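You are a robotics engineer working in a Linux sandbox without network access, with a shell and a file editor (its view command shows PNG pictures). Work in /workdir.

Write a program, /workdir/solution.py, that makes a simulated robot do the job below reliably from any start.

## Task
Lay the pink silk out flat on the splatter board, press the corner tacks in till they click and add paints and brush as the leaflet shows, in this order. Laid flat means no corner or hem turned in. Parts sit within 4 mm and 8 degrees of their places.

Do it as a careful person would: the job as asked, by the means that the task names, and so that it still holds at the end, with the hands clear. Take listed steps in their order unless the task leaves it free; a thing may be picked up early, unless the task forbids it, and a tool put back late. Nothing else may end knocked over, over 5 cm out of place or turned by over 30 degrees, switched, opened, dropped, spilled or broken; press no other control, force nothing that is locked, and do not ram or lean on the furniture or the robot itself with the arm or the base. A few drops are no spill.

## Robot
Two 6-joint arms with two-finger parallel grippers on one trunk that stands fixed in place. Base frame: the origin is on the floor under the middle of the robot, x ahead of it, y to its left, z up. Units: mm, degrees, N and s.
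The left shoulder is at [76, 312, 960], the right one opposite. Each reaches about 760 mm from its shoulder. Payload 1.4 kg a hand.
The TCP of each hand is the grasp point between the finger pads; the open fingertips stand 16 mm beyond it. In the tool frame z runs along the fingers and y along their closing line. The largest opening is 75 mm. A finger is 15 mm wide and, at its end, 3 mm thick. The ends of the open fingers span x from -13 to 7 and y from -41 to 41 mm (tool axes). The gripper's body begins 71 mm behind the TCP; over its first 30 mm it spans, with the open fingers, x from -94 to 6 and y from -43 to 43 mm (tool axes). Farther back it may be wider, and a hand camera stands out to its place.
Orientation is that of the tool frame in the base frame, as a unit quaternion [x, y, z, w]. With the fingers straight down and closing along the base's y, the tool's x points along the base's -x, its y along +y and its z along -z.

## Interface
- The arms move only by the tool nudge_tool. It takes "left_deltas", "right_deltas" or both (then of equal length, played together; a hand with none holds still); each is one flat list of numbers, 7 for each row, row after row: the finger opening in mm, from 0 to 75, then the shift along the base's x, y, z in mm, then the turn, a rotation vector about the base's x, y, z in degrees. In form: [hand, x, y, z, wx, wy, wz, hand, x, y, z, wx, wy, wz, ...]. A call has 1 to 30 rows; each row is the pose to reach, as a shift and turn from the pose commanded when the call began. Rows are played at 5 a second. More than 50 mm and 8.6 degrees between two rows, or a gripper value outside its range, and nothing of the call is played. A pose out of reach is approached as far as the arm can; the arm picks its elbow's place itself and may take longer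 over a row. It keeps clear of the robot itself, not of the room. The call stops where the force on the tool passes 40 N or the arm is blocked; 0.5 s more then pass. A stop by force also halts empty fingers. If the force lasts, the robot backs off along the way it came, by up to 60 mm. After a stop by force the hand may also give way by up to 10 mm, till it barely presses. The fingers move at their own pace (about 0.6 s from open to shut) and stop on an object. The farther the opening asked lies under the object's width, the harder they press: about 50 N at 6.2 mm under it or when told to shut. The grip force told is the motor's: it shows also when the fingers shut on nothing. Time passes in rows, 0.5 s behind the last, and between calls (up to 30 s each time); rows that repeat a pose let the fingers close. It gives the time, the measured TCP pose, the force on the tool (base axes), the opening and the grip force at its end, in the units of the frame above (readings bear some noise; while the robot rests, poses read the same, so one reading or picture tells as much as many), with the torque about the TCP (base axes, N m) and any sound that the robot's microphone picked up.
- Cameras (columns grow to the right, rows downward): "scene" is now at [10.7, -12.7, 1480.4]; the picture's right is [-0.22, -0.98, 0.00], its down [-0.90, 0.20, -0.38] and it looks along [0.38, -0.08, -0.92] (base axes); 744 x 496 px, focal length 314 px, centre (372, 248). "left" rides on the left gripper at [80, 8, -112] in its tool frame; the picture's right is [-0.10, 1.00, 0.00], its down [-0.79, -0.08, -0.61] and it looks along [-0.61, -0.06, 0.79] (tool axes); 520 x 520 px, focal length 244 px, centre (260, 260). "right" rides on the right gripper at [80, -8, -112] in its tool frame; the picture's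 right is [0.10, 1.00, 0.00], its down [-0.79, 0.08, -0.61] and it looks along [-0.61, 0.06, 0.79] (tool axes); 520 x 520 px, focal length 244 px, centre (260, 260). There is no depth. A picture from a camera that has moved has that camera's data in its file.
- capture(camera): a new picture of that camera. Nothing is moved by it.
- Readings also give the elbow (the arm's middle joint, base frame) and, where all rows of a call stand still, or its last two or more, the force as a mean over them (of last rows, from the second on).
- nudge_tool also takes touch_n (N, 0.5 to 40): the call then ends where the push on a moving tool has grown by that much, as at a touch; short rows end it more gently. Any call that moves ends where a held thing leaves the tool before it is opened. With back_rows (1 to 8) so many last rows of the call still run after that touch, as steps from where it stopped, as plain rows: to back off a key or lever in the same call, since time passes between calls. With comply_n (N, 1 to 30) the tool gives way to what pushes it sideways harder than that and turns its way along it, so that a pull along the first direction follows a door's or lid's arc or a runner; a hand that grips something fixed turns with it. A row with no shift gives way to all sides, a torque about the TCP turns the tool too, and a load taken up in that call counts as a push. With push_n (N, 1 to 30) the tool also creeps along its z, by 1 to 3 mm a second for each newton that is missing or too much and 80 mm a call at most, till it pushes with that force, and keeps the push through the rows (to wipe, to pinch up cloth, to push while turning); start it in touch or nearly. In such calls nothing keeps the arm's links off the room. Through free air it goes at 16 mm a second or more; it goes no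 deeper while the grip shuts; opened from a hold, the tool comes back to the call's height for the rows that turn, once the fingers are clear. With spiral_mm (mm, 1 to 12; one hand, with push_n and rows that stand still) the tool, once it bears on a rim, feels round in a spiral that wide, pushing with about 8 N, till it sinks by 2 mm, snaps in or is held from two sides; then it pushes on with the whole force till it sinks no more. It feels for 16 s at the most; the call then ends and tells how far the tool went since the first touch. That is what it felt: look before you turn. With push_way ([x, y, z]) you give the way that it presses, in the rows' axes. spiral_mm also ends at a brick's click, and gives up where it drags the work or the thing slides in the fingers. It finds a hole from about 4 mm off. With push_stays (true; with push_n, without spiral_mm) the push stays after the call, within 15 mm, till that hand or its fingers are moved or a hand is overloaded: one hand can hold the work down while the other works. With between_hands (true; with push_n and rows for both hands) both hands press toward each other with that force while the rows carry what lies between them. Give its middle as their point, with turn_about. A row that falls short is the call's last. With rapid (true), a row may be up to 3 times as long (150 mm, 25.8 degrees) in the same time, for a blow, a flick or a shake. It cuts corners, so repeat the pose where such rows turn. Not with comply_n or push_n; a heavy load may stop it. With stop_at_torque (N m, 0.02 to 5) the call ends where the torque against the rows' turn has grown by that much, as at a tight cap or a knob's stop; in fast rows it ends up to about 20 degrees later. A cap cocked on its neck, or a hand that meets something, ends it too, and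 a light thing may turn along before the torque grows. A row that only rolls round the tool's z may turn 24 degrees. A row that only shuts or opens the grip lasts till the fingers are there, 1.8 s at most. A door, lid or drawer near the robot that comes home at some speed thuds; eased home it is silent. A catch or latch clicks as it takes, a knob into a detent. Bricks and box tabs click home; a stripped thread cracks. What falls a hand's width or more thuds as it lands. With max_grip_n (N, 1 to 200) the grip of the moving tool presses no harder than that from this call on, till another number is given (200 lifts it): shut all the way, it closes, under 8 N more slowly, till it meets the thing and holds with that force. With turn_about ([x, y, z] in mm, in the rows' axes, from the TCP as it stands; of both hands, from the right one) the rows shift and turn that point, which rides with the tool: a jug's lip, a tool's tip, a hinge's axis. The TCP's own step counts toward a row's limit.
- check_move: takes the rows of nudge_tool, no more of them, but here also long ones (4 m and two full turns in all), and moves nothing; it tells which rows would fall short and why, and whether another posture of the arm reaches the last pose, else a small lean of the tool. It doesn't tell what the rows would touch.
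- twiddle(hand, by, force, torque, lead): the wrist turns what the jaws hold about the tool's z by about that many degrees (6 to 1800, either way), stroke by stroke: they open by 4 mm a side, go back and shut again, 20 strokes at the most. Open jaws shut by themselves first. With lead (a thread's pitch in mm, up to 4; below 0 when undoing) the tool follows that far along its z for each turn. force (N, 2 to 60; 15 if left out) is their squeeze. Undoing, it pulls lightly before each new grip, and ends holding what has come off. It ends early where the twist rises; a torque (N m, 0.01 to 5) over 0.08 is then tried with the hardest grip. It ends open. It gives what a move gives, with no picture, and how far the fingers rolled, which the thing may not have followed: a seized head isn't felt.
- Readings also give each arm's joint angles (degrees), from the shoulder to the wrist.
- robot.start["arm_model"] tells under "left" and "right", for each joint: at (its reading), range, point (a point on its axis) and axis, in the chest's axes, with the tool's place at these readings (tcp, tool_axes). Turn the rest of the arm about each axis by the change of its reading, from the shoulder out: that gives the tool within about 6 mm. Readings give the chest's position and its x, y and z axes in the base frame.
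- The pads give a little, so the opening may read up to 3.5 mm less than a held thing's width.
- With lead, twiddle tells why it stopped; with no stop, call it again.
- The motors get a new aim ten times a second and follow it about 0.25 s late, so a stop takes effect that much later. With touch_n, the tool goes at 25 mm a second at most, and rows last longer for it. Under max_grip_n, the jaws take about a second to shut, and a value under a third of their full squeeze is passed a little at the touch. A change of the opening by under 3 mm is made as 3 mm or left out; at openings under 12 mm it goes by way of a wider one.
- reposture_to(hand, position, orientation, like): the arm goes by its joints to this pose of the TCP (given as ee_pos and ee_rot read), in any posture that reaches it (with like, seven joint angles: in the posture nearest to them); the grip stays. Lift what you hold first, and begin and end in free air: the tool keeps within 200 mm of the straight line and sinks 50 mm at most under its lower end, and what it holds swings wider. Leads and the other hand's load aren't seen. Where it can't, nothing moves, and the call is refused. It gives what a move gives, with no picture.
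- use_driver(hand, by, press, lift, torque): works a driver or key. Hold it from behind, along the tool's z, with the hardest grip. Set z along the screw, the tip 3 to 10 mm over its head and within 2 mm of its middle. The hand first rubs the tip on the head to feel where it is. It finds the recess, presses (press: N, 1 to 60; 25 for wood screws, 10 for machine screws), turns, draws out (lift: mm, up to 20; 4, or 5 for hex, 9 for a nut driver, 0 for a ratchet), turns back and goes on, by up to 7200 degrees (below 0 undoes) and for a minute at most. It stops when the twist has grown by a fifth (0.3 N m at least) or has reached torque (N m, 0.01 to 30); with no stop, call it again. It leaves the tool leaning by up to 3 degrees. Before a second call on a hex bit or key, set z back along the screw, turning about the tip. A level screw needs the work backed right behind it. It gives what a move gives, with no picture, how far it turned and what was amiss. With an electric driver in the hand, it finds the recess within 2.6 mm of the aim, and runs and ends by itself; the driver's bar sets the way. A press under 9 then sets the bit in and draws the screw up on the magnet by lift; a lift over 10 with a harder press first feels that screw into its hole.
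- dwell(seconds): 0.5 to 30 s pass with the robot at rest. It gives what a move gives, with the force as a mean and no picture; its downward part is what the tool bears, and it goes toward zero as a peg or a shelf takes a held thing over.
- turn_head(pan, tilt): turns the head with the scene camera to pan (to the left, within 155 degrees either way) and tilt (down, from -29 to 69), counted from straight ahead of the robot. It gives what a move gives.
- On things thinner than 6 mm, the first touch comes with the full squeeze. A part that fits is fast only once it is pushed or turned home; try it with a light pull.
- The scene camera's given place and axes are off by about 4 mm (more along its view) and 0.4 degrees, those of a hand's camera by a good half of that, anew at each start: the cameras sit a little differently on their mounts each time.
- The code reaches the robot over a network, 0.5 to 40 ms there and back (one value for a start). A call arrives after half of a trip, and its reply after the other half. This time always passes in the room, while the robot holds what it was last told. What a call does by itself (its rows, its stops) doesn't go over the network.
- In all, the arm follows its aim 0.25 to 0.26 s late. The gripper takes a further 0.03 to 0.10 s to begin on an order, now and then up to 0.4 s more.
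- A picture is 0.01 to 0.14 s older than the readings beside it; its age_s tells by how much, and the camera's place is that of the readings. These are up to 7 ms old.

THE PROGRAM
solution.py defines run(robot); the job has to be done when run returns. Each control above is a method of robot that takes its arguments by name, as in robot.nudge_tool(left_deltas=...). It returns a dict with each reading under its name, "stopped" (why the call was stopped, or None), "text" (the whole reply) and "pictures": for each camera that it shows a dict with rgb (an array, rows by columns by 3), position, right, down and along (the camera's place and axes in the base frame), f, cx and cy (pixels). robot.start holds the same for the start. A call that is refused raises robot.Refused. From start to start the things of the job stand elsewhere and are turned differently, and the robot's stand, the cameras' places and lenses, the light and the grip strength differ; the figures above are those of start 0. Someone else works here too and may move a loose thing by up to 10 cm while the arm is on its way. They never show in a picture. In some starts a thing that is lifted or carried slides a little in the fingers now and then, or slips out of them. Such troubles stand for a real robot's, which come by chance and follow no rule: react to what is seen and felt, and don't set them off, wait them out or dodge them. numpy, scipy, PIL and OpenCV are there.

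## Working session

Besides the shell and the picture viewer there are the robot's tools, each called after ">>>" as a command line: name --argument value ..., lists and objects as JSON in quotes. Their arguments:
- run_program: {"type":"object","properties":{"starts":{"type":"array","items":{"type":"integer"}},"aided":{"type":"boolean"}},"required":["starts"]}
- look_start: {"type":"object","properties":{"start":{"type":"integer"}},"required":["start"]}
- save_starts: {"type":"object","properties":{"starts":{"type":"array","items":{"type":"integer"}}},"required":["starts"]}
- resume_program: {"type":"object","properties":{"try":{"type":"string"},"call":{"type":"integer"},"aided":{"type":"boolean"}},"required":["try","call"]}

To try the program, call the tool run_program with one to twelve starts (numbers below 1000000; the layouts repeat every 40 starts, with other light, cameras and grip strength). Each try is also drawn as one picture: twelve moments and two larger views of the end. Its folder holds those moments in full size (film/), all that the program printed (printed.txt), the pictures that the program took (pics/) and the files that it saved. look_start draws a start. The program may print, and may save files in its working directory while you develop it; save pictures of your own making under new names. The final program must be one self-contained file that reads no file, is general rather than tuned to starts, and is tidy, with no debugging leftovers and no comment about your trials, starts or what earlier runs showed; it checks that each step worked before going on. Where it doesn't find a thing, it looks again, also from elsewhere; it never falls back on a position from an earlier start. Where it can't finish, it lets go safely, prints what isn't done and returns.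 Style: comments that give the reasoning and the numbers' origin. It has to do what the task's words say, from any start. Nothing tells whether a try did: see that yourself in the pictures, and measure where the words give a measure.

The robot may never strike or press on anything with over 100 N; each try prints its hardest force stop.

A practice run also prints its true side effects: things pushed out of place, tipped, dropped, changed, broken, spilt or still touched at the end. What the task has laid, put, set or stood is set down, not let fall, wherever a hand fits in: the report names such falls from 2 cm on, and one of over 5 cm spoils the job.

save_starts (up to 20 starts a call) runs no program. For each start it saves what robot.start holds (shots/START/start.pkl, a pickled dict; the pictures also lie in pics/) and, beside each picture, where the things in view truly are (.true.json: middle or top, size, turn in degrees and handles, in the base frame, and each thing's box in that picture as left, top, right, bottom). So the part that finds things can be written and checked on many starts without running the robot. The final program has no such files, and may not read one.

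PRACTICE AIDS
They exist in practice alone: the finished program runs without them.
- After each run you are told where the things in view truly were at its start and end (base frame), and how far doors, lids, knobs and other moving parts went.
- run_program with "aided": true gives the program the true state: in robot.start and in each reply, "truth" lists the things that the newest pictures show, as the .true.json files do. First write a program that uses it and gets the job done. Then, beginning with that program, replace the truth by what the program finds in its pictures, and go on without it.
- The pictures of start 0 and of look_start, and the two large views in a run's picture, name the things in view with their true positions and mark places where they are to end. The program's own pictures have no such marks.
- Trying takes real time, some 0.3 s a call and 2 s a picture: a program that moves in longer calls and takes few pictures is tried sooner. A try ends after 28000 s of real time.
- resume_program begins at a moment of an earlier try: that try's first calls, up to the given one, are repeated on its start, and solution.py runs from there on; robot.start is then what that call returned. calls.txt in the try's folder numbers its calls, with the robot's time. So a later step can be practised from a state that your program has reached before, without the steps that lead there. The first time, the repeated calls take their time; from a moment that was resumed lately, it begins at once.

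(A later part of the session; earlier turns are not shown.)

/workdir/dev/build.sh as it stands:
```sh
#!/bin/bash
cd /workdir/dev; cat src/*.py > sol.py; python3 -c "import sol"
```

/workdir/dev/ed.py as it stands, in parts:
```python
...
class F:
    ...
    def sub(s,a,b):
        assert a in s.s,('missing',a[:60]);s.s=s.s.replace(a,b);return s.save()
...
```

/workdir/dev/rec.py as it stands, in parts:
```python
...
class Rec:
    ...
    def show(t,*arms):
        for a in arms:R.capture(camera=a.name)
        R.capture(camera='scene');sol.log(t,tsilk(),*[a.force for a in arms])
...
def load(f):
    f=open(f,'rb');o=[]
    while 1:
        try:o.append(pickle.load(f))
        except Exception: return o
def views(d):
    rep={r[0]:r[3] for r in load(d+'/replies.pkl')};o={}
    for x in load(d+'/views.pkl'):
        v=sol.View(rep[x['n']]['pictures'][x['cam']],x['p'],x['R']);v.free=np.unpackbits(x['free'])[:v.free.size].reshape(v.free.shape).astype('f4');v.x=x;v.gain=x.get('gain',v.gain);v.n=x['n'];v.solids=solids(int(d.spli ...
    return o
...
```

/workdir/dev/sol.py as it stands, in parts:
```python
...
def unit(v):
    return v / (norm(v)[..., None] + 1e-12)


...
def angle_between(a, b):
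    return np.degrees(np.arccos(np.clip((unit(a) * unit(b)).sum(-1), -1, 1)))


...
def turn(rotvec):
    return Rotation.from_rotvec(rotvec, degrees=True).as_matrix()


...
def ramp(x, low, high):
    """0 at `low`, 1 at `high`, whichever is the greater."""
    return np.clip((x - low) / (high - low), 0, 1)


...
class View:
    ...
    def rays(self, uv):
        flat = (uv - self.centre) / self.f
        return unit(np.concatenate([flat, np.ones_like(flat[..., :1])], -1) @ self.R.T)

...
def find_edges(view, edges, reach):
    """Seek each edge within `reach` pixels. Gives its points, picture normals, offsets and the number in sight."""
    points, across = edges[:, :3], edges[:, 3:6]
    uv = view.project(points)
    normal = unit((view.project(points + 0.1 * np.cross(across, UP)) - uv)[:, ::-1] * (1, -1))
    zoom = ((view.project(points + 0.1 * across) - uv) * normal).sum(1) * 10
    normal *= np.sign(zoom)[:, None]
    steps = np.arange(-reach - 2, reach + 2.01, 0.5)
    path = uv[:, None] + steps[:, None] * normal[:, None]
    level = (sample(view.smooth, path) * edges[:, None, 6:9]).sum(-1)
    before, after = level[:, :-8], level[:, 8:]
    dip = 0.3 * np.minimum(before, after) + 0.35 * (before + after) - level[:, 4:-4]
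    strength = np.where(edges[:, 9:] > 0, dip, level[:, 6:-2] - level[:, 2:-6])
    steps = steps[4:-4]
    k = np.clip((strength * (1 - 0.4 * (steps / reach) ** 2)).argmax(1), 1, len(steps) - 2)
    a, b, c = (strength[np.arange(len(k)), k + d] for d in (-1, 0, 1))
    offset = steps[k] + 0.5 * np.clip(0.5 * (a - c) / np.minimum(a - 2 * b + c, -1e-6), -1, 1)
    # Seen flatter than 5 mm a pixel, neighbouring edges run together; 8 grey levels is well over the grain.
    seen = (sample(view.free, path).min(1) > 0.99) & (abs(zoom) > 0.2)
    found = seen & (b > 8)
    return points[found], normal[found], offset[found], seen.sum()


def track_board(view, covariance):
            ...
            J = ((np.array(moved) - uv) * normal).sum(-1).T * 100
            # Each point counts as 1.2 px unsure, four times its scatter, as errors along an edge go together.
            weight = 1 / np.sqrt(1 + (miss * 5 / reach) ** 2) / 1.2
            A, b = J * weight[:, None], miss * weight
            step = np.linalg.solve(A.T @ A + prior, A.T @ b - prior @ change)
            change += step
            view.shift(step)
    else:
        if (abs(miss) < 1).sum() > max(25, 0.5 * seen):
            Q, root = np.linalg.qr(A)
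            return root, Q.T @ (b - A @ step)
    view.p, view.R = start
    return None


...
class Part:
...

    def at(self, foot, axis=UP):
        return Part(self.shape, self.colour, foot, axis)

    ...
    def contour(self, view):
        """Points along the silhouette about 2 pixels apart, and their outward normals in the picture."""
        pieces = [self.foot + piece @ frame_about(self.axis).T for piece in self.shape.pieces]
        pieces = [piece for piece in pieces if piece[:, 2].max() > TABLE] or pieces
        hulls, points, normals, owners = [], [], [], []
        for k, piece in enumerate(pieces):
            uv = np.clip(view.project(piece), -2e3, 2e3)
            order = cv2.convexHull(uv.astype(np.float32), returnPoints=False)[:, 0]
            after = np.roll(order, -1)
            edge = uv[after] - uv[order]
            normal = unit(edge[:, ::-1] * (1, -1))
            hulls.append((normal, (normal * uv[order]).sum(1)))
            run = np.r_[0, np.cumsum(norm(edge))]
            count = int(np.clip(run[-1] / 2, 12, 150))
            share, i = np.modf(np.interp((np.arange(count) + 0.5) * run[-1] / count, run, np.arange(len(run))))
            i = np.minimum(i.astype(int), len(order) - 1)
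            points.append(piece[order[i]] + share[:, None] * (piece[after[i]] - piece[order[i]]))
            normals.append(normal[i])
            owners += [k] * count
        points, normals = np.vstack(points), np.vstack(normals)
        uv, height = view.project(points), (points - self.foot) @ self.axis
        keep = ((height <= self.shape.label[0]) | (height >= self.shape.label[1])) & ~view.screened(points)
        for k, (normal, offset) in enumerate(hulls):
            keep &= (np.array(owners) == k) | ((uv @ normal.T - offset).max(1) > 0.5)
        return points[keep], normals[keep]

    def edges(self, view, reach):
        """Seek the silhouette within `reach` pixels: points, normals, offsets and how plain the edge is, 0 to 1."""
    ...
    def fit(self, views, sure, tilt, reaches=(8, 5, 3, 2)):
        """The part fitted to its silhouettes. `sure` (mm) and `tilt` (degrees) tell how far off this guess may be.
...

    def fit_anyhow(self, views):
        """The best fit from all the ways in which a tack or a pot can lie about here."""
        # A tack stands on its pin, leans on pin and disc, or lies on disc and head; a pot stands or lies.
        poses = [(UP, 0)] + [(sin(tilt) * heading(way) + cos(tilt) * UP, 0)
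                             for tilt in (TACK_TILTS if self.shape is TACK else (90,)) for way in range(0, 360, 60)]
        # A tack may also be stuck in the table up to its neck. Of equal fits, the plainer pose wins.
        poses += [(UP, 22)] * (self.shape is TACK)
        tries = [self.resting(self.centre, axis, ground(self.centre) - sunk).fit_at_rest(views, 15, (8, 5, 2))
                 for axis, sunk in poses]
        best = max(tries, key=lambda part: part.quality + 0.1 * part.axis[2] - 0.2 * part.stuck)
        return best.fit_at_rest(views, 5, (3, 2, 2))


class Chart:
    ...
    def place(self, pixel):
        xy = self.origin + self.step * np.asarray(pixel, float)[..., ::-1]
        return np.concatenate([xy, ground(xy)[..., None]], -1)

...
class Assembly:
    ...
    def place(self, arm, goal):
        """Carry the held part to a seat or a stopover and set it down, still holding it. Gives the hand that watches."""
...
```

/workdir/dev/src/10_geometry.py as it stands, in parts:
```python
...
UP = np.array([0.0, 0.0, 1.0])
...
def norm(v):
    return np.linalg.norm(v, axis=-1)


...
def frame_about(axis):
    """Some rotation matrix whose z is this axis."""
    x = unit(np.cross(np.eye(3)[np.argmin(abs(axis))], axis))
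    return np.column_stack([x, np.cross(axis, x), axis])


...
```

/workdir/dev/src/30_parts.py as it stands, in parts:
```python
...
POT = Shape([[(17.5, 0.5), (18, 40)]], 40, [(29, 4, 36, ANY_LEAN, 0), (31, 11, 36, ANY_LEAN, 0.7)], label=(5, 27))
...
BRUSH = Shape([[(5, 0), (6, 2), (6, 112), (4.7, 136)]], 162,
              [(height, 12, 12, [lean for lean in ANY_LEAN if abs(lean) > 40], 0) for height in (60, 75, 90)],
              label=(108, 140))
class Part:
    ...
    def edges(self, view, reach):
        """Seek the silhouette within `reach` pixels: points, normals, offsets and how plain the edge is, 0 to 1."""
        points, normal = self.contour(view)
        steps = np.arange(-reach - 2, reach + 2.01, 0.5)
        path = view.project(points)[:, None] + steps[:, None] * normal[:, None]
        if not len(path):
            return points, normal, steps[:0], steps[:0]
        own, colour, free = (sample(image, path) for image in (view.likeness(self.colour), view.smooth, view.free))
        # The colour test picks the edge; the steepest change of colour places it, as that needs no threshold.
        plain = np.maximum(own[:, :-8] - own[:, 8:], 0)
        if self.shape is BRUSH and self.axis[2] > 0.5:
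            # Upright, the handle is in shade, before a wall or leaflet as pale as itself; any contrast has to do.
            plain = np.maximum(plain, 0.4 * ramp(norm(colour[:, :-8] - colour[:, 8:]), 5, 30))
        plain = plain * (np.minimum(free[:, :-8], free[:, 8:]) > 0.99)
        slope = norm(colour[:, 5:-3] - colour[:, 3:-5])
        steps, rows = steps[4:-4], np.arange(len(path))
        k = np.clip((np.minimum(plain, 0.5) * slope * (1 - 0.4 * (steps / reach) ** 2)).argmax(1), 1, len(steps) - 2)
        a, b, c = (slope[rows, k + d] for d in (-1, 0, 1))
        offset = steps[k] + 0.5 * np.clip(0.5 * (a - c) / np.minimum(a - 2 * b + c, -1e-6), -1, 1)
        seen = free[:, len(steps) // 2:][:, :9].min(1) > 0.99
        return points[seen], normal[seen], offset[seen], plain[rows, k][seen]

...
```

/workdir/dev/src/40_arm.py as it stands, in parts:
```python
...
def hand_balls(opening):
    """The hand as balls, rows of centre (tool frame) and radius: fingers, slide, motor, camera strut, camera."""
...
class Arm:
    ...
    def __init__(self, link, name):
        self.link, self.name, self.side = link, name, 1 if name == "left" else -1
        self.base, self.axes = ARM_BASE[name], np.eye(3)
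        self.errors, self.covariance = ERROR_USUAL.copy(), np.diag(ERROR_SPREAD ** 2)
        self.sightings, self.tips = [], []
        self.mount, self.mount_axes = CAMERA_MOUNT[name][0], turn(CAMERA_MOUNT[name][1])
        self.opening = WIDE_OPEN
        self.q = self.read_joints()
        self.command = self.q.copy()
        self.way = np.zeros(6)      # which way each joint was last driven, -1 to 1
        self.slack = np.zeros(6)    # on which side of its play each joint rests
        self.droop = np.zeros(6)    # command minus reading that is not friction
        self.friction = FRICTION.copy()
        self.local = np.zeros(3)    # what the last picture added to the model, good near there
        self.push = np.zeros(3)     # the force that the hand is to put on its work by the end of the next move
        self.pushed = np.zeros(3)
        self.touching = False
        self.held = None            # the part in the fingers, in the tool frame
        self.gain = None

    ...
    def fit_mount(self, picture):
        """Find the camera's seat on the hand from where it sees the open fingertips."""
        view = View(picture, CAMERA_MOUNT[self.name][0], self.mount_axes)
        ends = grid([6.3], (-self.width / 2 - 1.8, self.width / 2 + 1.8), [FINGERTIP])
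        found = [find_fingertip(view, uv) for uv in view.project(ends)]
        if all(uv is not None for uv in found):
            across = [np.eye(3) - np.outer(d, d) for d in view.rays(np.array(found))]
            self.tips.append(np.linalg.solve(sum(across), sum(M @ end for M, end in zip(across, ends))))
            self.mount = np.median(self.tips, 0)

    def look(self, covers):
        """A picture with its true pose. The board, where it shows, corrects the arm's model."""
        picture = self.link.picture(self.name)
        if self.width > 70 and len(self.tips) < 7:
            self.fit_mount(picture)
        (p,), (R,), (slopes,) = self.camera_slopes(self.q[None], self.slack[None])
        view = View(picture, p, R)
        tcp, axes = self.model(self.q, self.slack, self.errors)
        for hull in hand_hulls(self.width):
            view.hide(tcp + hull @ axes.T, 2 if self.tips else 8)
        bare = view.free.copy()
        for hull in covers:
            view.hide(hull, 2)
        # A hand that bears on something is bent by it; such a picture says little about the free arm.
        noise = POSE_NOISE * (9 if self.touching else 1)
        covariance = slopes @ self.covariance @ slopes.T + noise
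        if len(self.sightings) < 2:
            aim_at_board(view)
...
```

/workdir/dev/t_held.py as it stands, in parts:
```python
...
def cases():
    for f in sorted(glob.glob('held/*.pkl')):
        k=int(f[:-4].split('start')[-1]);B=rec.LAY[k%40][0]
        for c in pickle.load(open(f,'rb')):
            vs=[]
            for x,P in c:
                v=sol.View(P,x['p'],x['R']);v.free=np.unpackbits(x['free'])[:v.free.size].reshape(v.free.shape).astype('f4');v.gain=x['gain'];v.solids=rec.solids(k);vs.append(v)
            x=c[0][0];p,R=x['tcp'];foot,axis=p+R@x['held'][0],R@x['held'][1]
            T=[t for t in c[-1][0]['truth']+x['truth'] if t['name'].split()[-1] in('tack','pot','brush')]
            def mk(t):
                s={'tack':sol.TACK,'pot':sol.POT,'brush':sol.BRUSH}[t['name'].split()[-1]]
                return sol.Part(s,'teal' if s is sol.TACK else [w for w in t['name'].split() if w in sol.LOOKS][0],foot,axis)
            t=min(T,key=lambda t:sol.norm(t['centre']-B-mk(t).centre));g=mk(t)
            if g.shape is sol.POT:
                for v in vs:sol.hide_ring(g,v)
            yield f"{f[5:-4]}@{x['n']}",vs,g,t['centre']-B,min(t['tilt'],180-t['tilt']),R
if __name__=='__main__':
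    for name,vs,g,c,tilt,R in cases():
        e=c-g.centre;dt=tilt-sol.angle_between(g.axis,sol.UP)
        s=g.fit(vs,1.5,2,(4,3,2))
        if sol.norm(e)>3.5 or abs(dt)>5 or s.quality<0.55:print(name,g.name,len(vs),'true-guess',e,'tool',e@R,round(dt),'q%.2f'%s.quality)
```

View /workdir/v/f.png

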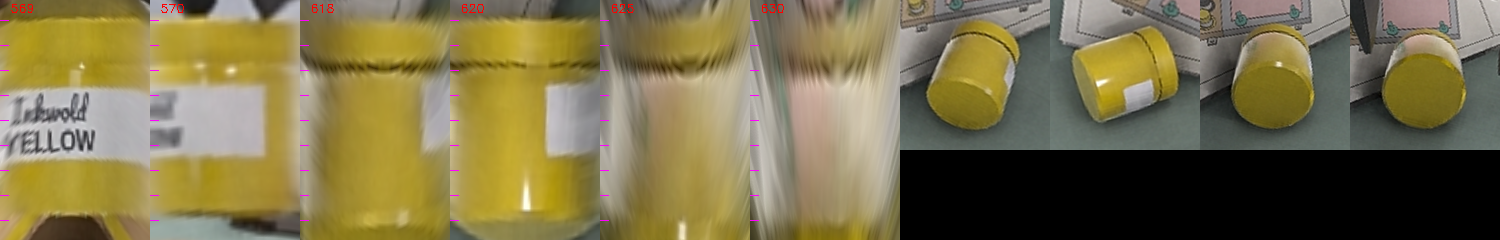

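```bash
cd /workdir/dev; cat src/35_silk_sight.py src/60_silk.py; python3 - <<'E'
import pickle,rec,numpy as np
B=rec.LAY[8][0]
for x in rec.load('/workdir/runs/031_start48/views.pkl'):
    if x['n'] in (260,396,419,420,437,438,467,500,501,502,503,512,528):
        s=[t for t in x['truth'] if t['name']=='pink silk']
        if s:print(x['n'],(np.array(s[0]['own_corners'])-B).round().astype(int).tolist())
E
```

```text
# --------------------------------------------------------- seeing the silk

SILK_SIZE = 248.0
# The ways from the middle to the square's corners; numbers k and 3 - k lie opposite.
QUARTERS = grid((-1, 1), (-1, 1), [0])
SILK_AREA = Chart((-210, 260), (-560, 300), 1.0)


def cross(a, b):
    return a[..., 0] * b[..., 1] - a[..., 1] * b[..., 0]


class Corner:
    """A tip of the silk's outline, and the direction of the hem that follows it anticlockwise.

    The flaw is under 1 where it is sharp and square between straight hems, as only a corner that lies flat is.
    """

    def __init__(self, place, hem, flaw):
        self.place, self.hem, self.flaw = place, hem, flaw


class Silk:
    """The silk's outline on the table and the board, anticlockwise in steps of 1 mm."""

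    def __init__(self, views):
        likeness, seen = SILK_AREA.layers(views, "silk", 1)
        # The brighter a picture, the more of it is burnt out, and the less say it has.
        say = seen * np.exp([-10 * max(view.gain.max(), 1) for view in views])[:, None, None]
        pink = (likeness * say).sum(0) > 0.5 * say.sum(0)
        # The closing bridges the white sheen along folds, the opening drops coloured fringes of other things.
        patches = blobs(shrink(grow(shrink(pink, 3), 7), 4), 3000)
        if not patches:
            raise Trouble("the silk is not to be seen")
        (contour,), _ = cv2.findContours(np.uint8(patches[0]), cv2.RETR_EXTERNAL, cv2.CHAIN_APPROX_NONE)
        self.mask = cv2.fillPoly(np.zeros(pink.shape, np.uint8), [contour], 1) > 0
        self.centre = SILK_AREA.place(pixels_of(self.mask).mean(0))
        points = SILK_AREA.place(contour[:, 0]) * (1, 1, 0)
        points = np.mean([np.roll(points, k, 0) for k in range(-2, 3)], 0)
        run = np.r_[0, np.cumsum(norm(np.diff(points, axis=0)))]
        self.outline = np.column_stack([np.interp(np.arange(run[-1]), run, column) for column in points.T])
        self.tips = self.outline[(self.outline @ QUARTERS.T).argmax(0)]
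        # What each diagonal lacks is taken up in folds and tucks. Blur rounds 3.5 mm off each tip.
        self.lacks = SILK_SIZE * np.sqrt(2) - 7 - norm(self.tips - self.tips[::-1])

    def corners(self):
        """The tips of the outline, the flattest first. A pinch needs 50 mm of each hem."""
        index, legs = np.arange(len(self.outline)), []
        for way in (1, -1):
            points = self.outline[(index[:, None] + way * np.arange(8, 50)) % len(index)]
            middle = points.mean(1)
            direction = unit(points[:, 21:].mean(1) - middle)
            legs.append((middle, direction, abs(cross(points - middle[:, None], direction[:, None])).max(1)))
        (a, ahead, bent_a), (b, behind, bent_b) = legs
        tips = a + ahead * (cross(b - a, behind) / (cross(ahead, behind) + 1e-9))[:, None]
        angle = atan2(cross(ahead, behind), (ahead * behind).sum(1)) % 360
        flaw = ((angle - 90) / 15) ** 2 + (np.maximum(bent_a, bent_b) / 4) ** 2 + (norm(tips - self.outline) / 9) ** 2
        tips[:, 2], corners = ground(tips), []
        while flaw.min() < 12:
            k = flaw.argmin()
            corners.append(Corner(tips[k], unit(ahead[k] + np.cross(behind[k], UP)), flaw[k]))
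            flaw[(k + np.arange(-40, 41)) % len(index)] = np.inf
        return corners

    @property
    def shortfalls(self):
        """For each corner of the square, how far the two hems beside it lie inside their places."""
        short = SILK_SIZE / 2 - 2 - (self.tips * QUARTERS)[:, :2]
        if abs(short).max() < 12:
            # That near, a stretch of each hem tells it better than the tip.
            for i, k in np.ndindex(4, 2):
                points = self.outline * QUARTERS[i]
                hem = points[(abs(points[:, 1 - k] - 85) < 20) & (points[:, k] > 0), k]
                short[i, k] = SILK_SIZE / 2 - np.mean(np.percentile(hem, (30, 50, 70)))
        # Blur moves all hems in or out alike, by up to 2 mm.
        return short - np.clip(short.mean(), -2, 2)

    @property
    def miss(self):
        """How far its outline is, at worst, from the edge of the square that it should fill."""
        side = grid([SILK_SIZE / 2], np.linspace(-0.48, 0.48, 24) * SILK_SIZE, [0])
        square = side @ inverse(rot("z", np.arange(0, 360, 90)))
        return norm(square[:, :, None] - self.outline).min(-1).max()


# ---------------------------------------------------------- laying the silk

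# The spot of the fingers' ends (tool frame) that touches first.
TIP = vec(4, 0, FINGERTIP)
# Pictures brighter than this burn out both silk and board.
GLARE = 1.15
# Fingers that start less than 40 mm apart raise no fold. They pinch just inside a corner and close across
# one hem: a slanting pinch would draw the corner into a cone and roll a hem under.
PINCH, FROM_HEM, FROM_SIDE = 42.0, 29.0, 16.0
# Pressed on with so many newtons, the silk goes with the fingers and slips on the board.
DRAG = 6.0
# The pinched corner's way to the near left of the square: x, y, height and the hand's yaw. The silk swings
# in behind that corner; this bow leaves it about square to the board.
DRAWING = ((50, -110, 45, 45), (35, 20, 45, 60), (-52, 88, 35, 78), (-52, 86, 6, 78))
# While it is smoothed, the silk stays off the wells and the leaflet and does not hang far over the board's edges.
SILK_BOUNDS = vec(-172, -190, 0), vec(168, 172, 0)


class Laying:
    """Getting the silk onto the board, flat and square."""

    def __init__(self, robot):
        self.robot, self.room = robot, robot.room
        self.nudged = None              # the corner that was just moved a little
        self.losses = np.zeros((4, 2))  # what such a move at each corner is known to miss

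    def inspect(self):
        """The silk as the head sees it or, if that is dazzled, the hands."""
        robot = self.robot
        for arm in robot.arms:
            robot.park(arm)
        views = [robot.overview()]
        if views[0].gain.max() > GLARE:
            for arm in robot.arms:
                for aim, twist in (((0, 30, 0), 0), ((0, -60, 0), 40), ((-40, -150, 0), -30), ((-40, -330, 0), 0)):
                    views += robot.look_at(arm, vec(*aim), 340, twist, 10, twist)
                robot.park(arm)
        silk = Silk(views)
        log("silk", silk)
        return silk

    def press_on(self, arm, spot, R, opening):
        robot, p = self.robot, spot - R @ TIP
        robot.park(self.room.other(arm))
        arm.opening = opening
        robot.travel(arm, arm.joints(p + HOVER * UP, R))
        robot.look(arm)  # tells the arm where exactly it is
        arm.move(p + 8 * UP, R, step=15)
        arm.settle(p + 5 * UP, R, 1.5)
        arm.touching, arm.push = True, -DRAG * UP
        arm.move(p + UP, R, step=1.5)

    def handiest(self, arm, spots, R, opening):
        """Cost and axes of the least awkward of these ways to have the fingertips at the spots."""
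        cost = sum(self.room.costs(arm, spot + 8 * UP - R @ TIP, R, opening) for spot in spots)
        # The robot's own guard stops a hand that leans back over its plate.
        cost = cost + (angle_between(R[:, :, 2], -UP) / 20) ** 2
        return cost.min(), R[cost.argmin()]

    def carry(self, arm, spot, yaw, step=20.0):
        """Take the pinched fold to this spot, leaning out no more than the reach demands."""
        outward = np.cross(heading(bearing(spot - arm.base)), UP)
        for lean in range(8, 70, 4):
            R = turn(lean * outward) @ tool(yaw)
            room = joint_room(arm.line(spot - R @ TIP, R))
            if room[-1] > 12 and room.min() > 3:
                break
        arm.move(spot - R @ TIP, R, step)
        # A single fold reads 1.5 mm or more.
        if arm.width < 0.7:
            raise Trouble("the silk is not in the fingers")
        return R

    def draw(self, silk):
        """Pinch a corner and draw the silk across the board by it. It mostly unfolds as it trails."""
        arm, choices = self.robot.right, []
        for corner in silk.corners() + [Corner(silk.centre, heading(-120), 20)]:
            spot = corner.place + FROM_SIDE * corner.hem + FROM_HEM * np.cross(UP, corner.hem)
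            spot[2] = ground(spot)
            turns = grid(bearing(corner.hem) + vec(180, 0), (0, 15, 30))
            cost, R = self.handiest(arm, [spot], tool(*turns.T), PINCH)
            # The corner that is already at the near left need not be drawn over the rest.
            choices.append((cost / 3 + corner.flaw + angle_between(spot - silk.centre, QUARTERS[1]) / 30, spot, R))
        cost, spot, R = min(choices, key=lambda choice: choice[0])
        if cost == np.inf:
            raise Trouble("the silk is out of reach")
        self.press_on(arm, spot, R, PINCH)
        arm.grip(0)
        log("pinch", spot, bearing(-R[:, 0]), arm.width)
        arm.push = 0 * UP
        arm.move(spot - R @ TIP + 6 * UP, R, step=3)
        arm.touching = False
        if spot[1] < -120:
            way = [(*spot[:2], 45, 55)]
        else:
            # From the board it is lifted till it hangs free and let down at the right, to get the same run.
            way = [(*spot[:2], 300, 45), (0, -260, 300, 45), (30, -220, 170, 45)]
        for *spot, yaw in way + list(DRAWING):
            R = self.carry(arm, vec(*spot), yaw, step=min(20, spot[2]))
        arm.touching, arm.push = True, -DRAG * UP
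        arm.move(vec(*spot[:2], 1) - R @ TIP, R, step=3)
        # The hand leans, so it opens with only its near finger on the silk, which then draws the pinched fold out.
        arm.opening, finger = PINCH, TIP - (0, np.sign(R[2, 1]) * PINCH / 2, 0)
        arm.move(vec(-62, 90, 1) - R @ finger, R, step=3)
        arm.move(vec(-95, 110, 1) - R @ finger, R, step=5)
        self.robot.lift(arm)

    def slide(self, spot, shift):
        """Put shut fingers on the silk at this spot and draw it along, without leaving the board."""
        spot, end = np.clip([spot, spot + shift], 12 - BOARD_HALF, BOARD_HALF - 12) * (1, 1, 0)
        self.nudged, choices = None, []
        for arm in self.robot.arms:
            turns = grid(np.arange(-90, 91, 30) + bearing(spot - arm.base), np.arange(5, 51, 9))
            choices.append((*self.handiest(arm, [spot, end], tool(*turns.T), 0), arm))
        cost, R, arm = min(choices, key=lambda choice: choice[0])
        if cost == np.inf:
            raise Trouble("no hand reaches that part of the silk")
        self.press_on(arm, spot, R, 0)
        # The first millimetre or so is lost in the gears' play and the cloth's stretch.
        goal = aim = vec(*(arm.pose()[0] + end - spot + 1.3 * unit(shift))[:2], 1 - (R @ TIP)[2])
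        # Friction holds the soft arm back; what is still missing is added to the aim.
        for _ in range(5):
            arm.move(aim, R, step=5)
            missing = (goal - arm.pose()[0]) * (1, 1, 0)
            if missing @ unit(shift) < 0.7:
                break
            aim = aim + 0.8 * missing
        log("slid", arm.name, spot[:2], shift[:2])
        self.robot.lift(arm)

    def smooth(self, silk):
        """Draw the silk along its shorter diagonal: folds straighten, and a flap under the trailing end unrolls."""
        ends = silk.lacks > silk.lacks.max() - 1e-6
        a, b = silk.tips[~ends]
        middle, reach = (a + b) / 2, min(14 + silk.lacks.max() / 2, 45)
        low, high = (bound - extreme(silk.outline, 0) for bound, extreme in zip(SILK_BOUNDS, (np.min, np.max)))
        shifts = np.clip(QUARTERS[ends] * reach - middle, low, high)
        k = (shifts * QUARTERS[ends]).sum(1).argmax()
        # Drawn from the line between its two good tips, it does not swing round. 30 mm in, the fingers
        # also have any flap at this end under them, and don't roll that further.
        way = unit(np.cross(a - b, UP))
        way *= np.sign(way @ QUARTERS[ends][k])
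        self.slide(silk.outline[angle_between(silk.outline - middle, way).argmin()] - 30 * way, shifts[k])

    def straighten(self, silk):
        """Draw the corner that falls shortest out to its place. Pushing might raise a fold."""
        short = silk.shortfalls
        # Landing and lifting, the soft arm drags the silk by a few mm, and at one corner always the same way.
        if self.nudged is not None:
            self.losses[self.nudged] = np.clip(self.losses[self.nudged] + 0.7 * short[self.nudged], -5, 5)
        k = norm(np.maximum(short, 0)).argmax()
        self.slide(silk.tips[k] + 30 * unit(silk.centre - silk.tips[k]), QUARTERS[k] * vec(*short[k] + self.losses[k], 0))
        self.nudged = k if norm(short[k]) < 8 else None

    def lay(self):
        """Work on the silk until it is seen to fill the square."""
        least, idle = np.inf, 0
        for count in range(60):
            silk = self.inspect()
            # Within 1.5 mm is the aim; the longer that takes, the more of the 4 mm allowed will do.
            flat, placed = silk.lacks.max() < 8, abs(silk.shortfalls).max() < min(1.5 + count / 20, 2.7)
            if placed and silk.miss < 7:
                return
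            try:
                if idle > 4 or abs(silk.centre[:2]).max() > 90:
                    least, idle = np.inf, 0
                    self.draw(silk)
                elif flat and not placed:
                    self.straighten(silk)
                else:
                    idle = 0 if silk.lacks.max() < least - 3 else idle + 1
                    least = min(least, silk.lacks.max())
                    self.smooth(silk)
            except Trouble as trouble:
                log("trouble", trouble)
                self.robot.withdraw()
        raise Trouble("the silk does not lie flat in the square")


260 [[123, 124, 0], [124, -124, 0], [-124, -124, 0], [-124, 124, 2]]
396 [[123, 124, 0], [124, -124, 0], [-124, -124, 0], [-124, 124, 2]]
467 [[123, 124, 0], [124, -124, 0], [-124, -124, 0], [-124, 124, 2]]
512 [[122, 132, 0], [128, -116, 0], [-93, -141, 0], [-124, 106, 2]]
528 [[122, 132, 0], [129, -115, 0], [-93, -141, 0], [-124, 106, 2]]
```

```bash
cd /workdir/dev; cat ed.py; cp -r src src_031; cat > /tmp/ed1.py <<'E'
from ed import F
a=F('40')
a.sub('''        self.sightings, self.tips = [], []
''','''        self.sightings, self.mounts, self.mount_known = [], [], False
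''')
a.sub('''            self.tips.append(np.linalg.solve(sum(across), sum(M @ end for M, end in zip(across, ends))))
            self.mount = np.median(self.tips, 0)
''','''            mount = np.linalg.solve(sum(across), sum(M @ end for M, end in zip(across, ends)))
            # Something dark behind a finger lengthens it, so two pictures have to agree on a likely place.
            if norm(mount - self.mount) < 16 and any(norm(mount - other) < 1 for other in self.mounts):
                self.mount, self.mount_known = mount, True
            self.mounts.append(mount)
''')
a.sub("if self.width > 70 and len(self.tips) < 7:","if self.width > 70 and not self.mount_known:")
a.sub("2 if self.tips else 8","2 if self.mount_known else 8")
b=F('20')
b.sub('''Gives its points, picture normals, offsets and the number in sight."""''','''Gives points, picture normals, offsets and how many should show."""''')
b.sub("    return points[found], normal[found], offset[found], seen.sum()","    # The printed square may be under the silk.\n    return points[found], normal[found], offset[found], (seen & (edges[:, 9] == 0)).sum()")
b.sub("max(25, 0.5 * seen)","max(25, 0.6 * seen)")
c=F('30')
c.sub('''    def at(self, foot, axis=UP):''','''    @property
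    def pieces(self):
        return [self.foot + piece @ frame_about(self.axis).T for piece in self.shape.pieces]

    def at(self, foot, axis=UP):''')
c.sub('''        pieces = [self.foot + piece @ frame_about(self.axis).T for piece in self.shape.pieces]
        pieces = [piece for piece in pieces if piece[:, 2].max() > TABLE] or pieces
''','''        pieces = [piece for piece in self.pieces if piece[:, 2].max() > TABLE] or self.pieces
''')
E
python3 - <<'E'
import sys;sys.path.insert(0,'.');exec(open('/tmp/ed1.py').read())
E
sed -n 1,60p src/10_geometry.py | head -50; grep -n "^def \|^class " src/10_geometry.py; sed -n '/^class Solid/,/^def /p' src/10_geometry.py | head -30
```

```text
"""tiny edit helpers: F('40').sub(a,b).between(a,b,new).save()"""
import glob
class F:
    def __init__(s,k):s.p=glob.glob(f'/workdir/dev/src/{k}*.py')[0];s.s=open(s.p).read()
    def sub(s,a,b):
        assert a in s.s,('missing',a[:60]);s.s=s.s.replace(a,b);return s.save()
    def between(s,a,b,new):
        i=s.s.index(a);j=s.s.index(b,i) if b else len(s.s);s.s=s.s[:i]+new+s.s[j:];return s.save()
    def save(s):open(s.p,'w').write(s.s);return s
"""Set up the splatter board: silk, tacks, paints and brush, in that order.

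All places are in the board's frame: origin in the middle of the drawn square,
x away from the robot, y toward the wooden strip, z up. Units: mm, degrees, N.
"""
from contextlib import suppress

import cv2
import numpy as np
from scipy.spatial.transform import Rotation

UP = np.array([0.0, 0.0, 1.0])
HANDS = ("left", "right")


class Trouble(Exception):
    """A step did not work out; whoever catches it tries again or gives up."""


# ---------------------------------------------------------------- geometry

def vec(*values):
    return np.array(values, float)


def norm(v):
    return np.linalg.norm(v, axis=-1)


def unit(v):
    return v / (norm(v)[..., None] + 1e-12)


def sin(degrees):
    return np.sin(np.radians(degrees))


def cos(degrees):
    return np.cos(np.radians(degrees))


def atan2(y, x):
    return np.degrees(np.arctan2(y, x))


def bearing(v):
    return atan2(v[..., 1], v[..., 0])


def angle_between(a, b):
16:class Trouble(Exception):
22:def vec(*values):
26:def norm(v):
30:def unit(v):
34:def sin(degrees):
38:def cos(degrees):
42:def atan2(y, x):
46:def bearing(v):
50:def angle_between(a, b):
54:def heading(degrees):
59:def rot(axis, degrees):
71:def turn(rotvec):
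75:def rotvec(R):
79:def inverse(R):
83:def apply(R, v):
87:def frame_about(axis):
93:def grid(*ranges):
98:def tool(yaw=0.0, lean=0.0, roll=0.0):
103:def ramp(x, low, high):
108:def wrap(degrees):
112:class Solid:
146:def link_angles(q):
151:def forward(q):
161:def backward(p, R):
177:def levers(q):
183:def joint_room(q):
188:def gravity_load(q):
class Solid:
    """A box with these half sizes or, if `turned`, a cylinder about its z."""

    def __init__(self, centre, half, axes=np.eye(3), turned=False):
        self.centre, self.half, self.axes, self.turned = vec(*centre), vec(*half), axes, turned

    def distance(self, points):
        local = abs((points - self.centre) @ self.axes)
        if self.turned:
            local[..., 0], local[..., 1] = norm(local[..., :2]), 0
        out = local - self.half
        return norm(np.maximum(out, 0)) + np.minimum(out.max(-1), 0)

    def corners(self):
        local = grid((-1, 1), (-1, 1), (-1, 1))
        if self.turned:
            local = np.vstack([heading(np.arange(0, 360, 30)) + end * UP for end in (-1, 1)])
        return self.centre + (local * self.half) @ self.axes.T


# -------------------------------------------------------------- kinematics
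# Link sizes are those of robot.start["arm_model"]. Both arms are alike when
# the joints are counted as: swing, shoulder, elbow, wrist pitch, wrist yaw, roll.

FINGERS_DOWN = np.diag([-1.0, 1.0, -1.0])
ARM_BASE = {"left": vec(60, 300, 960), "right": vec(60, -300, 960)}
SHOULDER_OUT, UPPER_ARM, FOREARM, WRIST_LINK = 20.0, 264.0, 252.24, 74.0
FOREARM_KINK = 13.76
WRIST_TO_TCP = vec(44, 0, 166.3)
# The elbow's low end is not its stop: nearly stretched, the arm cannot be steered.
```

```bash
cd /workdir/dev; python3 - <<'E'
from ed import F
c=F('30')
c.sub('''    def fit_anyhow(self, views):''','''    def fit_in_hand(self, views):
        """The best fit for a held part, which may have slid down or swung round in the fingers."""
        tries = [self.at(self.foot - drop * UP, self.axis).fit(views, 3, 3, (6, 4, 2)) for drop in (0, 7, 14, 21)]
        tries += [self.fit(views, 1.5, 2, (4, 3, 2)), self.fit(views, 8, 15, (14, 10, 6, 3, 2))]
        # The farther it is to have moved, the better that has to explain the pictures.
        return max(tries, key=lambda part: 80 * part.quality - norm(part.centre - self.centre)
                   - angle_between(part.axis, self.axis))

    def fit_anyhow(self, views):''')
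s=open('t_held.py').read()
s=s.replace("            if g.shape is sol.POT:","""            if len(vs)>1:
                v=vs[1];rays=np.float32(v.rays(np.dstack(np.indices(v.free.shape)[::-1])));h=sol.hand_balls(x['width'])
                for o,r in zip(np.float32(p+h[:,:3]@R.T-v.p),h[:,3]+2):v.free[rays@o>np.sqrt(max(o@o-r*r,0))]=0
            if sol.norm(t['centre']-B-g.centre)>40 or (k==73 and x['n']>450):continue
            if g.shape is sol.POT:""")
s=s[:s.index("if __name__")]+'''if __name__=='__main__':
    E={}
    for name,vs,g,c,tilt,R in cases():
        for pert in ('0','z8','z16','r12'):
            h=g
            if pert[0]=='z':h=g.at(g.foot+int(pert[1:])*sol.UP,g.axis)
            if pert[0]=='r':
                M=sol.turn(12*R[:,1]);piv=g.foot+g.shape.holds[0][0]*g.axis;h=g.at(piv+M@(g.foot-piv),M@g.axis)
            s=h.fit_in_hand(vs)
            if s.quality<=sol.PLAIN:s=h
            e=sol.norm(s.centre-c);dt=abs(tilt-min(sol.angle_between(s.axis,sol.UP),sol.angle_between(-s.axis,sol.UP)))
            E.setdefault((g.name.split()[-1],pert),[]).append((e,dt))
            if pert=='0' and (e>2.8 or dt>5):print(name,g.name,len(vs),'guess',g.centre-c,'fit',s.centre-c,round(dt),'q%.2f'%s.quality)
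    for k,v in sorted(E.items()):
        v=np.array(v);print(k,len(v),'bad',((v[:,0]>3)|(v[:,1]>6)).sum(),'med',np.median(v,0))
'''
open('t_held.py','w').write(s)
E
./build.sh; time python3 t_held.py | sed -E 's/ +/ /g'
```

```text
025_start0@153 black pot 2 guess [-0.8 -0.3 -1.5] fit [ 0.9 0.5 -1.5] 5 q0.74
025_start0@242 brush 2 guess [-0.1 -0.6 0.3] fit [-0.7 -0.7 2.8] 1 q0.97
031_start48@512 tack 2 guess [ 7.9 2.1 -5.6] fit [ 7.2 1.7 -3.6] 24 q0.46
031_start48@555 tack 1 guess [-3.1 -1.1 26.7] fit [-2. -0.7 3.2] 4 q0.55
031_start54@572 brush 2 guess [ 4.8 -0.9 3.1] fit [3.5 1.2 0.2] 0 q0.68
031_start54@575 brush 2 guess [ 6.2 1.7 -21. ] fit [ 5.4 1.5 -19.1] 8 q0.64
031_start63@435 red pot 2 guess [ 1.8 -0.2 -0.7] fit [ 4.1 -0.3 -3.2] 6 q0.81
031_start63@438 red pot 2 guess [ 5.1 -0.8 -3.2] fit [ 5.7 -0.8 -2.6] 6 q0.96
031_start63@572 yellow pot 2 guess [-0.5 -0.1 26.1] fit [ 0.5 0.1 26. ] 1 q0.56
031_start69@262 tack 2 guess [-0.5 -0.7 0.2] fit [-0.3 -0.8 0.3] 5 q0.85
('brush', '0') 22 bad 3 med [1.6 0.4]
('brush', 'r12') 22 bad 8 med [2.3 1.2]
('brush', 'z16') 22 bad 20 med [12.6 0.3]
('brush', 'z8') 22 bad 10 med [2.3 0.3]
('pot', '0') 60 bad 3 med [1. 0.6]
('pot', 'r12') 60 bad 44 med [1.5 8.1]
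('pot', 'z16') 60 bad 10 med [1.1 0.6]
('pot', 'z8') 60 bad 9 med [1.1 0.6]
('tack', '0') 107 bad 2 med [0.7 0.7]
('tack', 'r12') 107 bad 13 med [0.8 2.2]
('tack', 'z16') 107 bad 6 med [0.7 0.6]
('tack', 'z8') 107 bad 5 med [0.7 0.6]
real	0m43.973s
user	0m43.414s
sys	0m0.710s
```

```bash
cd /workdir/dev; python3 - <<'E'
from ed import F
F('30').sub("label=(5, 27))","label=(11, 29))")
E
./build.sh; python3 t_held.py | sed -E 's/ +/ /g' | grep pot; cat t_find2.py
```

```text
025_start26@66 red pot 2 guess [-1.4 0. 0.9] fit [ 1.3 -0.3 -2.5] 0 q0.91
025_start26@150 black pot 2 guess [-0.2 0.2 0.1] fit [ 2. 0.1 -2.5] 3 q0.94
026_start30@704 red pot 2 guess [0.9 0. 0.4] fit [-0.9 0.7 -4. ] 10 q0.88
031_start54@389 red pot 2 guess [ 1.9 -0.2 -1.2] fit [ 0.5 -1. -0.6] 6 q0.70
031_start63@435 red pot 2 guess [ 1.8 -0.2 -0.7] fit [ 3.4 -0.5 -2.9] 7 q0.71
031_start63@438 red pot 2 guess [ 5.1 -0.8 -3.2] fit [ 5.5 -0.8 -2.5] 6 q0.86
031_start63@572 yellow pot 2 guess [-0.5 -0.1 26.1] fit [ 0.6 -0.1 26.1] 0 q0.66
('pot', '0') 60 bad 6 med [1. 0.6]
('pot', 'r12') 60 bad 46 med [2.1 7.9]
('pot', 'z16') 60 bad 11 med [1.2 0.6]
('pot', 'z8') 60 bad 11 med [1.3 0.6]
import sys,time,re; sys.path.insert(0,'/workdir/dev')
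import rec,sol,numpy as np
from sol import *
class R:pass
rec.R=R
for run in sys.argv[1:]:
    V=rec.views('/workdir/runs/'+run);R.B=rec.LAY[int(run.split('start')[1])%40][0]
    g={}
    for v in V.values(): v.balance(g.get(v.x['cam']));g[v.x['cam']]=v.gain
    L=open(f'/workdir/runs/{run}/out.txt').read()
    ends=sorted({int(n) for n in re.findall(r'\[(\d+) \d+s\] (?:found|TROUBLE no loose)',L)})
    for e in ends[:2]+ends[-1:]:
        s=max(n for n in V if n<=e and V[n].x['cam']=='scene');vs=[V[n] for n in V if s<=n<=e][-9:]
        R.truth=[t for v in vs for t in v.x['truth']];t0=time.time()
        print(run,e,len(vs),*[rec.fmt(p).split(']',1)[1] for p in find_parts(vs,TACK,'teal')],round(time.time()-t0,1))
    for n in map(int,re.findall(r'\[(\d+) \d+s\] before pick',L)):
        m=[m for m in re.finditer(r'\[(\d+) \d+s\] examined \d <tack \[([^\]]*)\] tilt (\d+)@(-?\d+)',L) if int(m[1])<n][-1]
        ax=sin(int(m[3]))*heading(int(m[4]))+cos(int(m[3]))*UP;t=Part(TACK,'teal',vec(*m[2].split())-19.5*ax,ax);R.truth=V[n].x['truth']
        print('  ',n,rec.fmt(t.fit([V[n]],(8,8,1),2)).split(']',1)[1],end='')
    print()
```

```bash
cd /workdir/dev; python3 - <<'E'
from ed import F
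F('30').sub('''        if self.shape is BRUSH and self.axis[2] > 0.5:
            # Upright, the handle is in shade, before a wall or leaflet as pale as itself; any contrast has to do.
            plain = np.maximum(plain, 0.4 * ramp(norm(colour[:, :-8] - colour[:, 8:]), 5, 30))
''','''        # Any contrast has to do where the colour is lost: an upright handle is in shade before a wall as pale as
        # itself, and a lid that is seen flat mirrors the room.
        flat = abs(unit(view.p - points) @ self.axis) < 0.45
        lost = flat & ((points - self.foot) @ self.axis > 39) & (self.shape is POT)
        lost |= self.shape is BRUSH and self.axis[2] > 0.5
        plain = np.maximum(plain, 0.4 * ramp(norm(colour[:, :-8] - colour[:, 8:]), 5, 30) * lost[:, None])
''')
E
./build.sh; python3 t_held.py | sed -E 's/ +/ /g' | grep pot; sed -i 's/label=(11, 29)/label=(5, 27)/' src/30_parts.py; ./build.sh; python3 t_held.py | sed -E 's/ +/ /g' | grep pot
```

```text
025_start26@66 red pot 2 guess [-1.4 0. 0.9] fit [ 1.3 -0.3 -2.5] 0 q0.91
025_start26@150 black pot 2 guess [-0.2 0.2 0.1] fit [ 2. 0.1 -2.5] 3 q0.94
026_start30@704 red pot 2 guess [0.9 0. 0.4] fit [ 1.8 -0.5 2.3] 1 q0.68
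031_start63@438 red pot 2 guess [ 5.1 -0.8 -3.2] fit [ 5.5 -0.7 -2.5] 6 q0.81
031_start63@572 yellow pot 2 guess [-0.5 -0.1 26.1] fit [ 0.2 -0.3 26.5] 0 q0.78
('pot', '0') 60 bad 3 med [1.1 0.5]
('pot', 'r12') 60 bad 41 med [1.9 7.9]
('pot', 'z16') 60 bad 9 med [1.3 0.7]
('pot', 'z8') 60 bad 8 med [1.2 0.6]
026_start30@704 red pot 2 guess [0.9 0. 0.4] fit [ 2. -0.7 2.2] 1 q0.75
031_start63@438 red pot 2 guess [ 5.1 -0.8 -3.2] fit [ 5.7 -0.8 -2.6] 6 q0.96
031_start63@572 yellow pot 2 guess [-0.5 -0.1 26.1] fit [ 0.2 -0.2 26.5] 0 q0.72
('pot', '0') 60 bad 3 med [1. 0.6]
('pot', 'r12') 60 bad 40 med [1.5 7.9]
('pot', 'z16') 60 bad 8 med [1.1 0.6]
('pot', 'z8') 60 bad 7 med [1.1 0.7]
```

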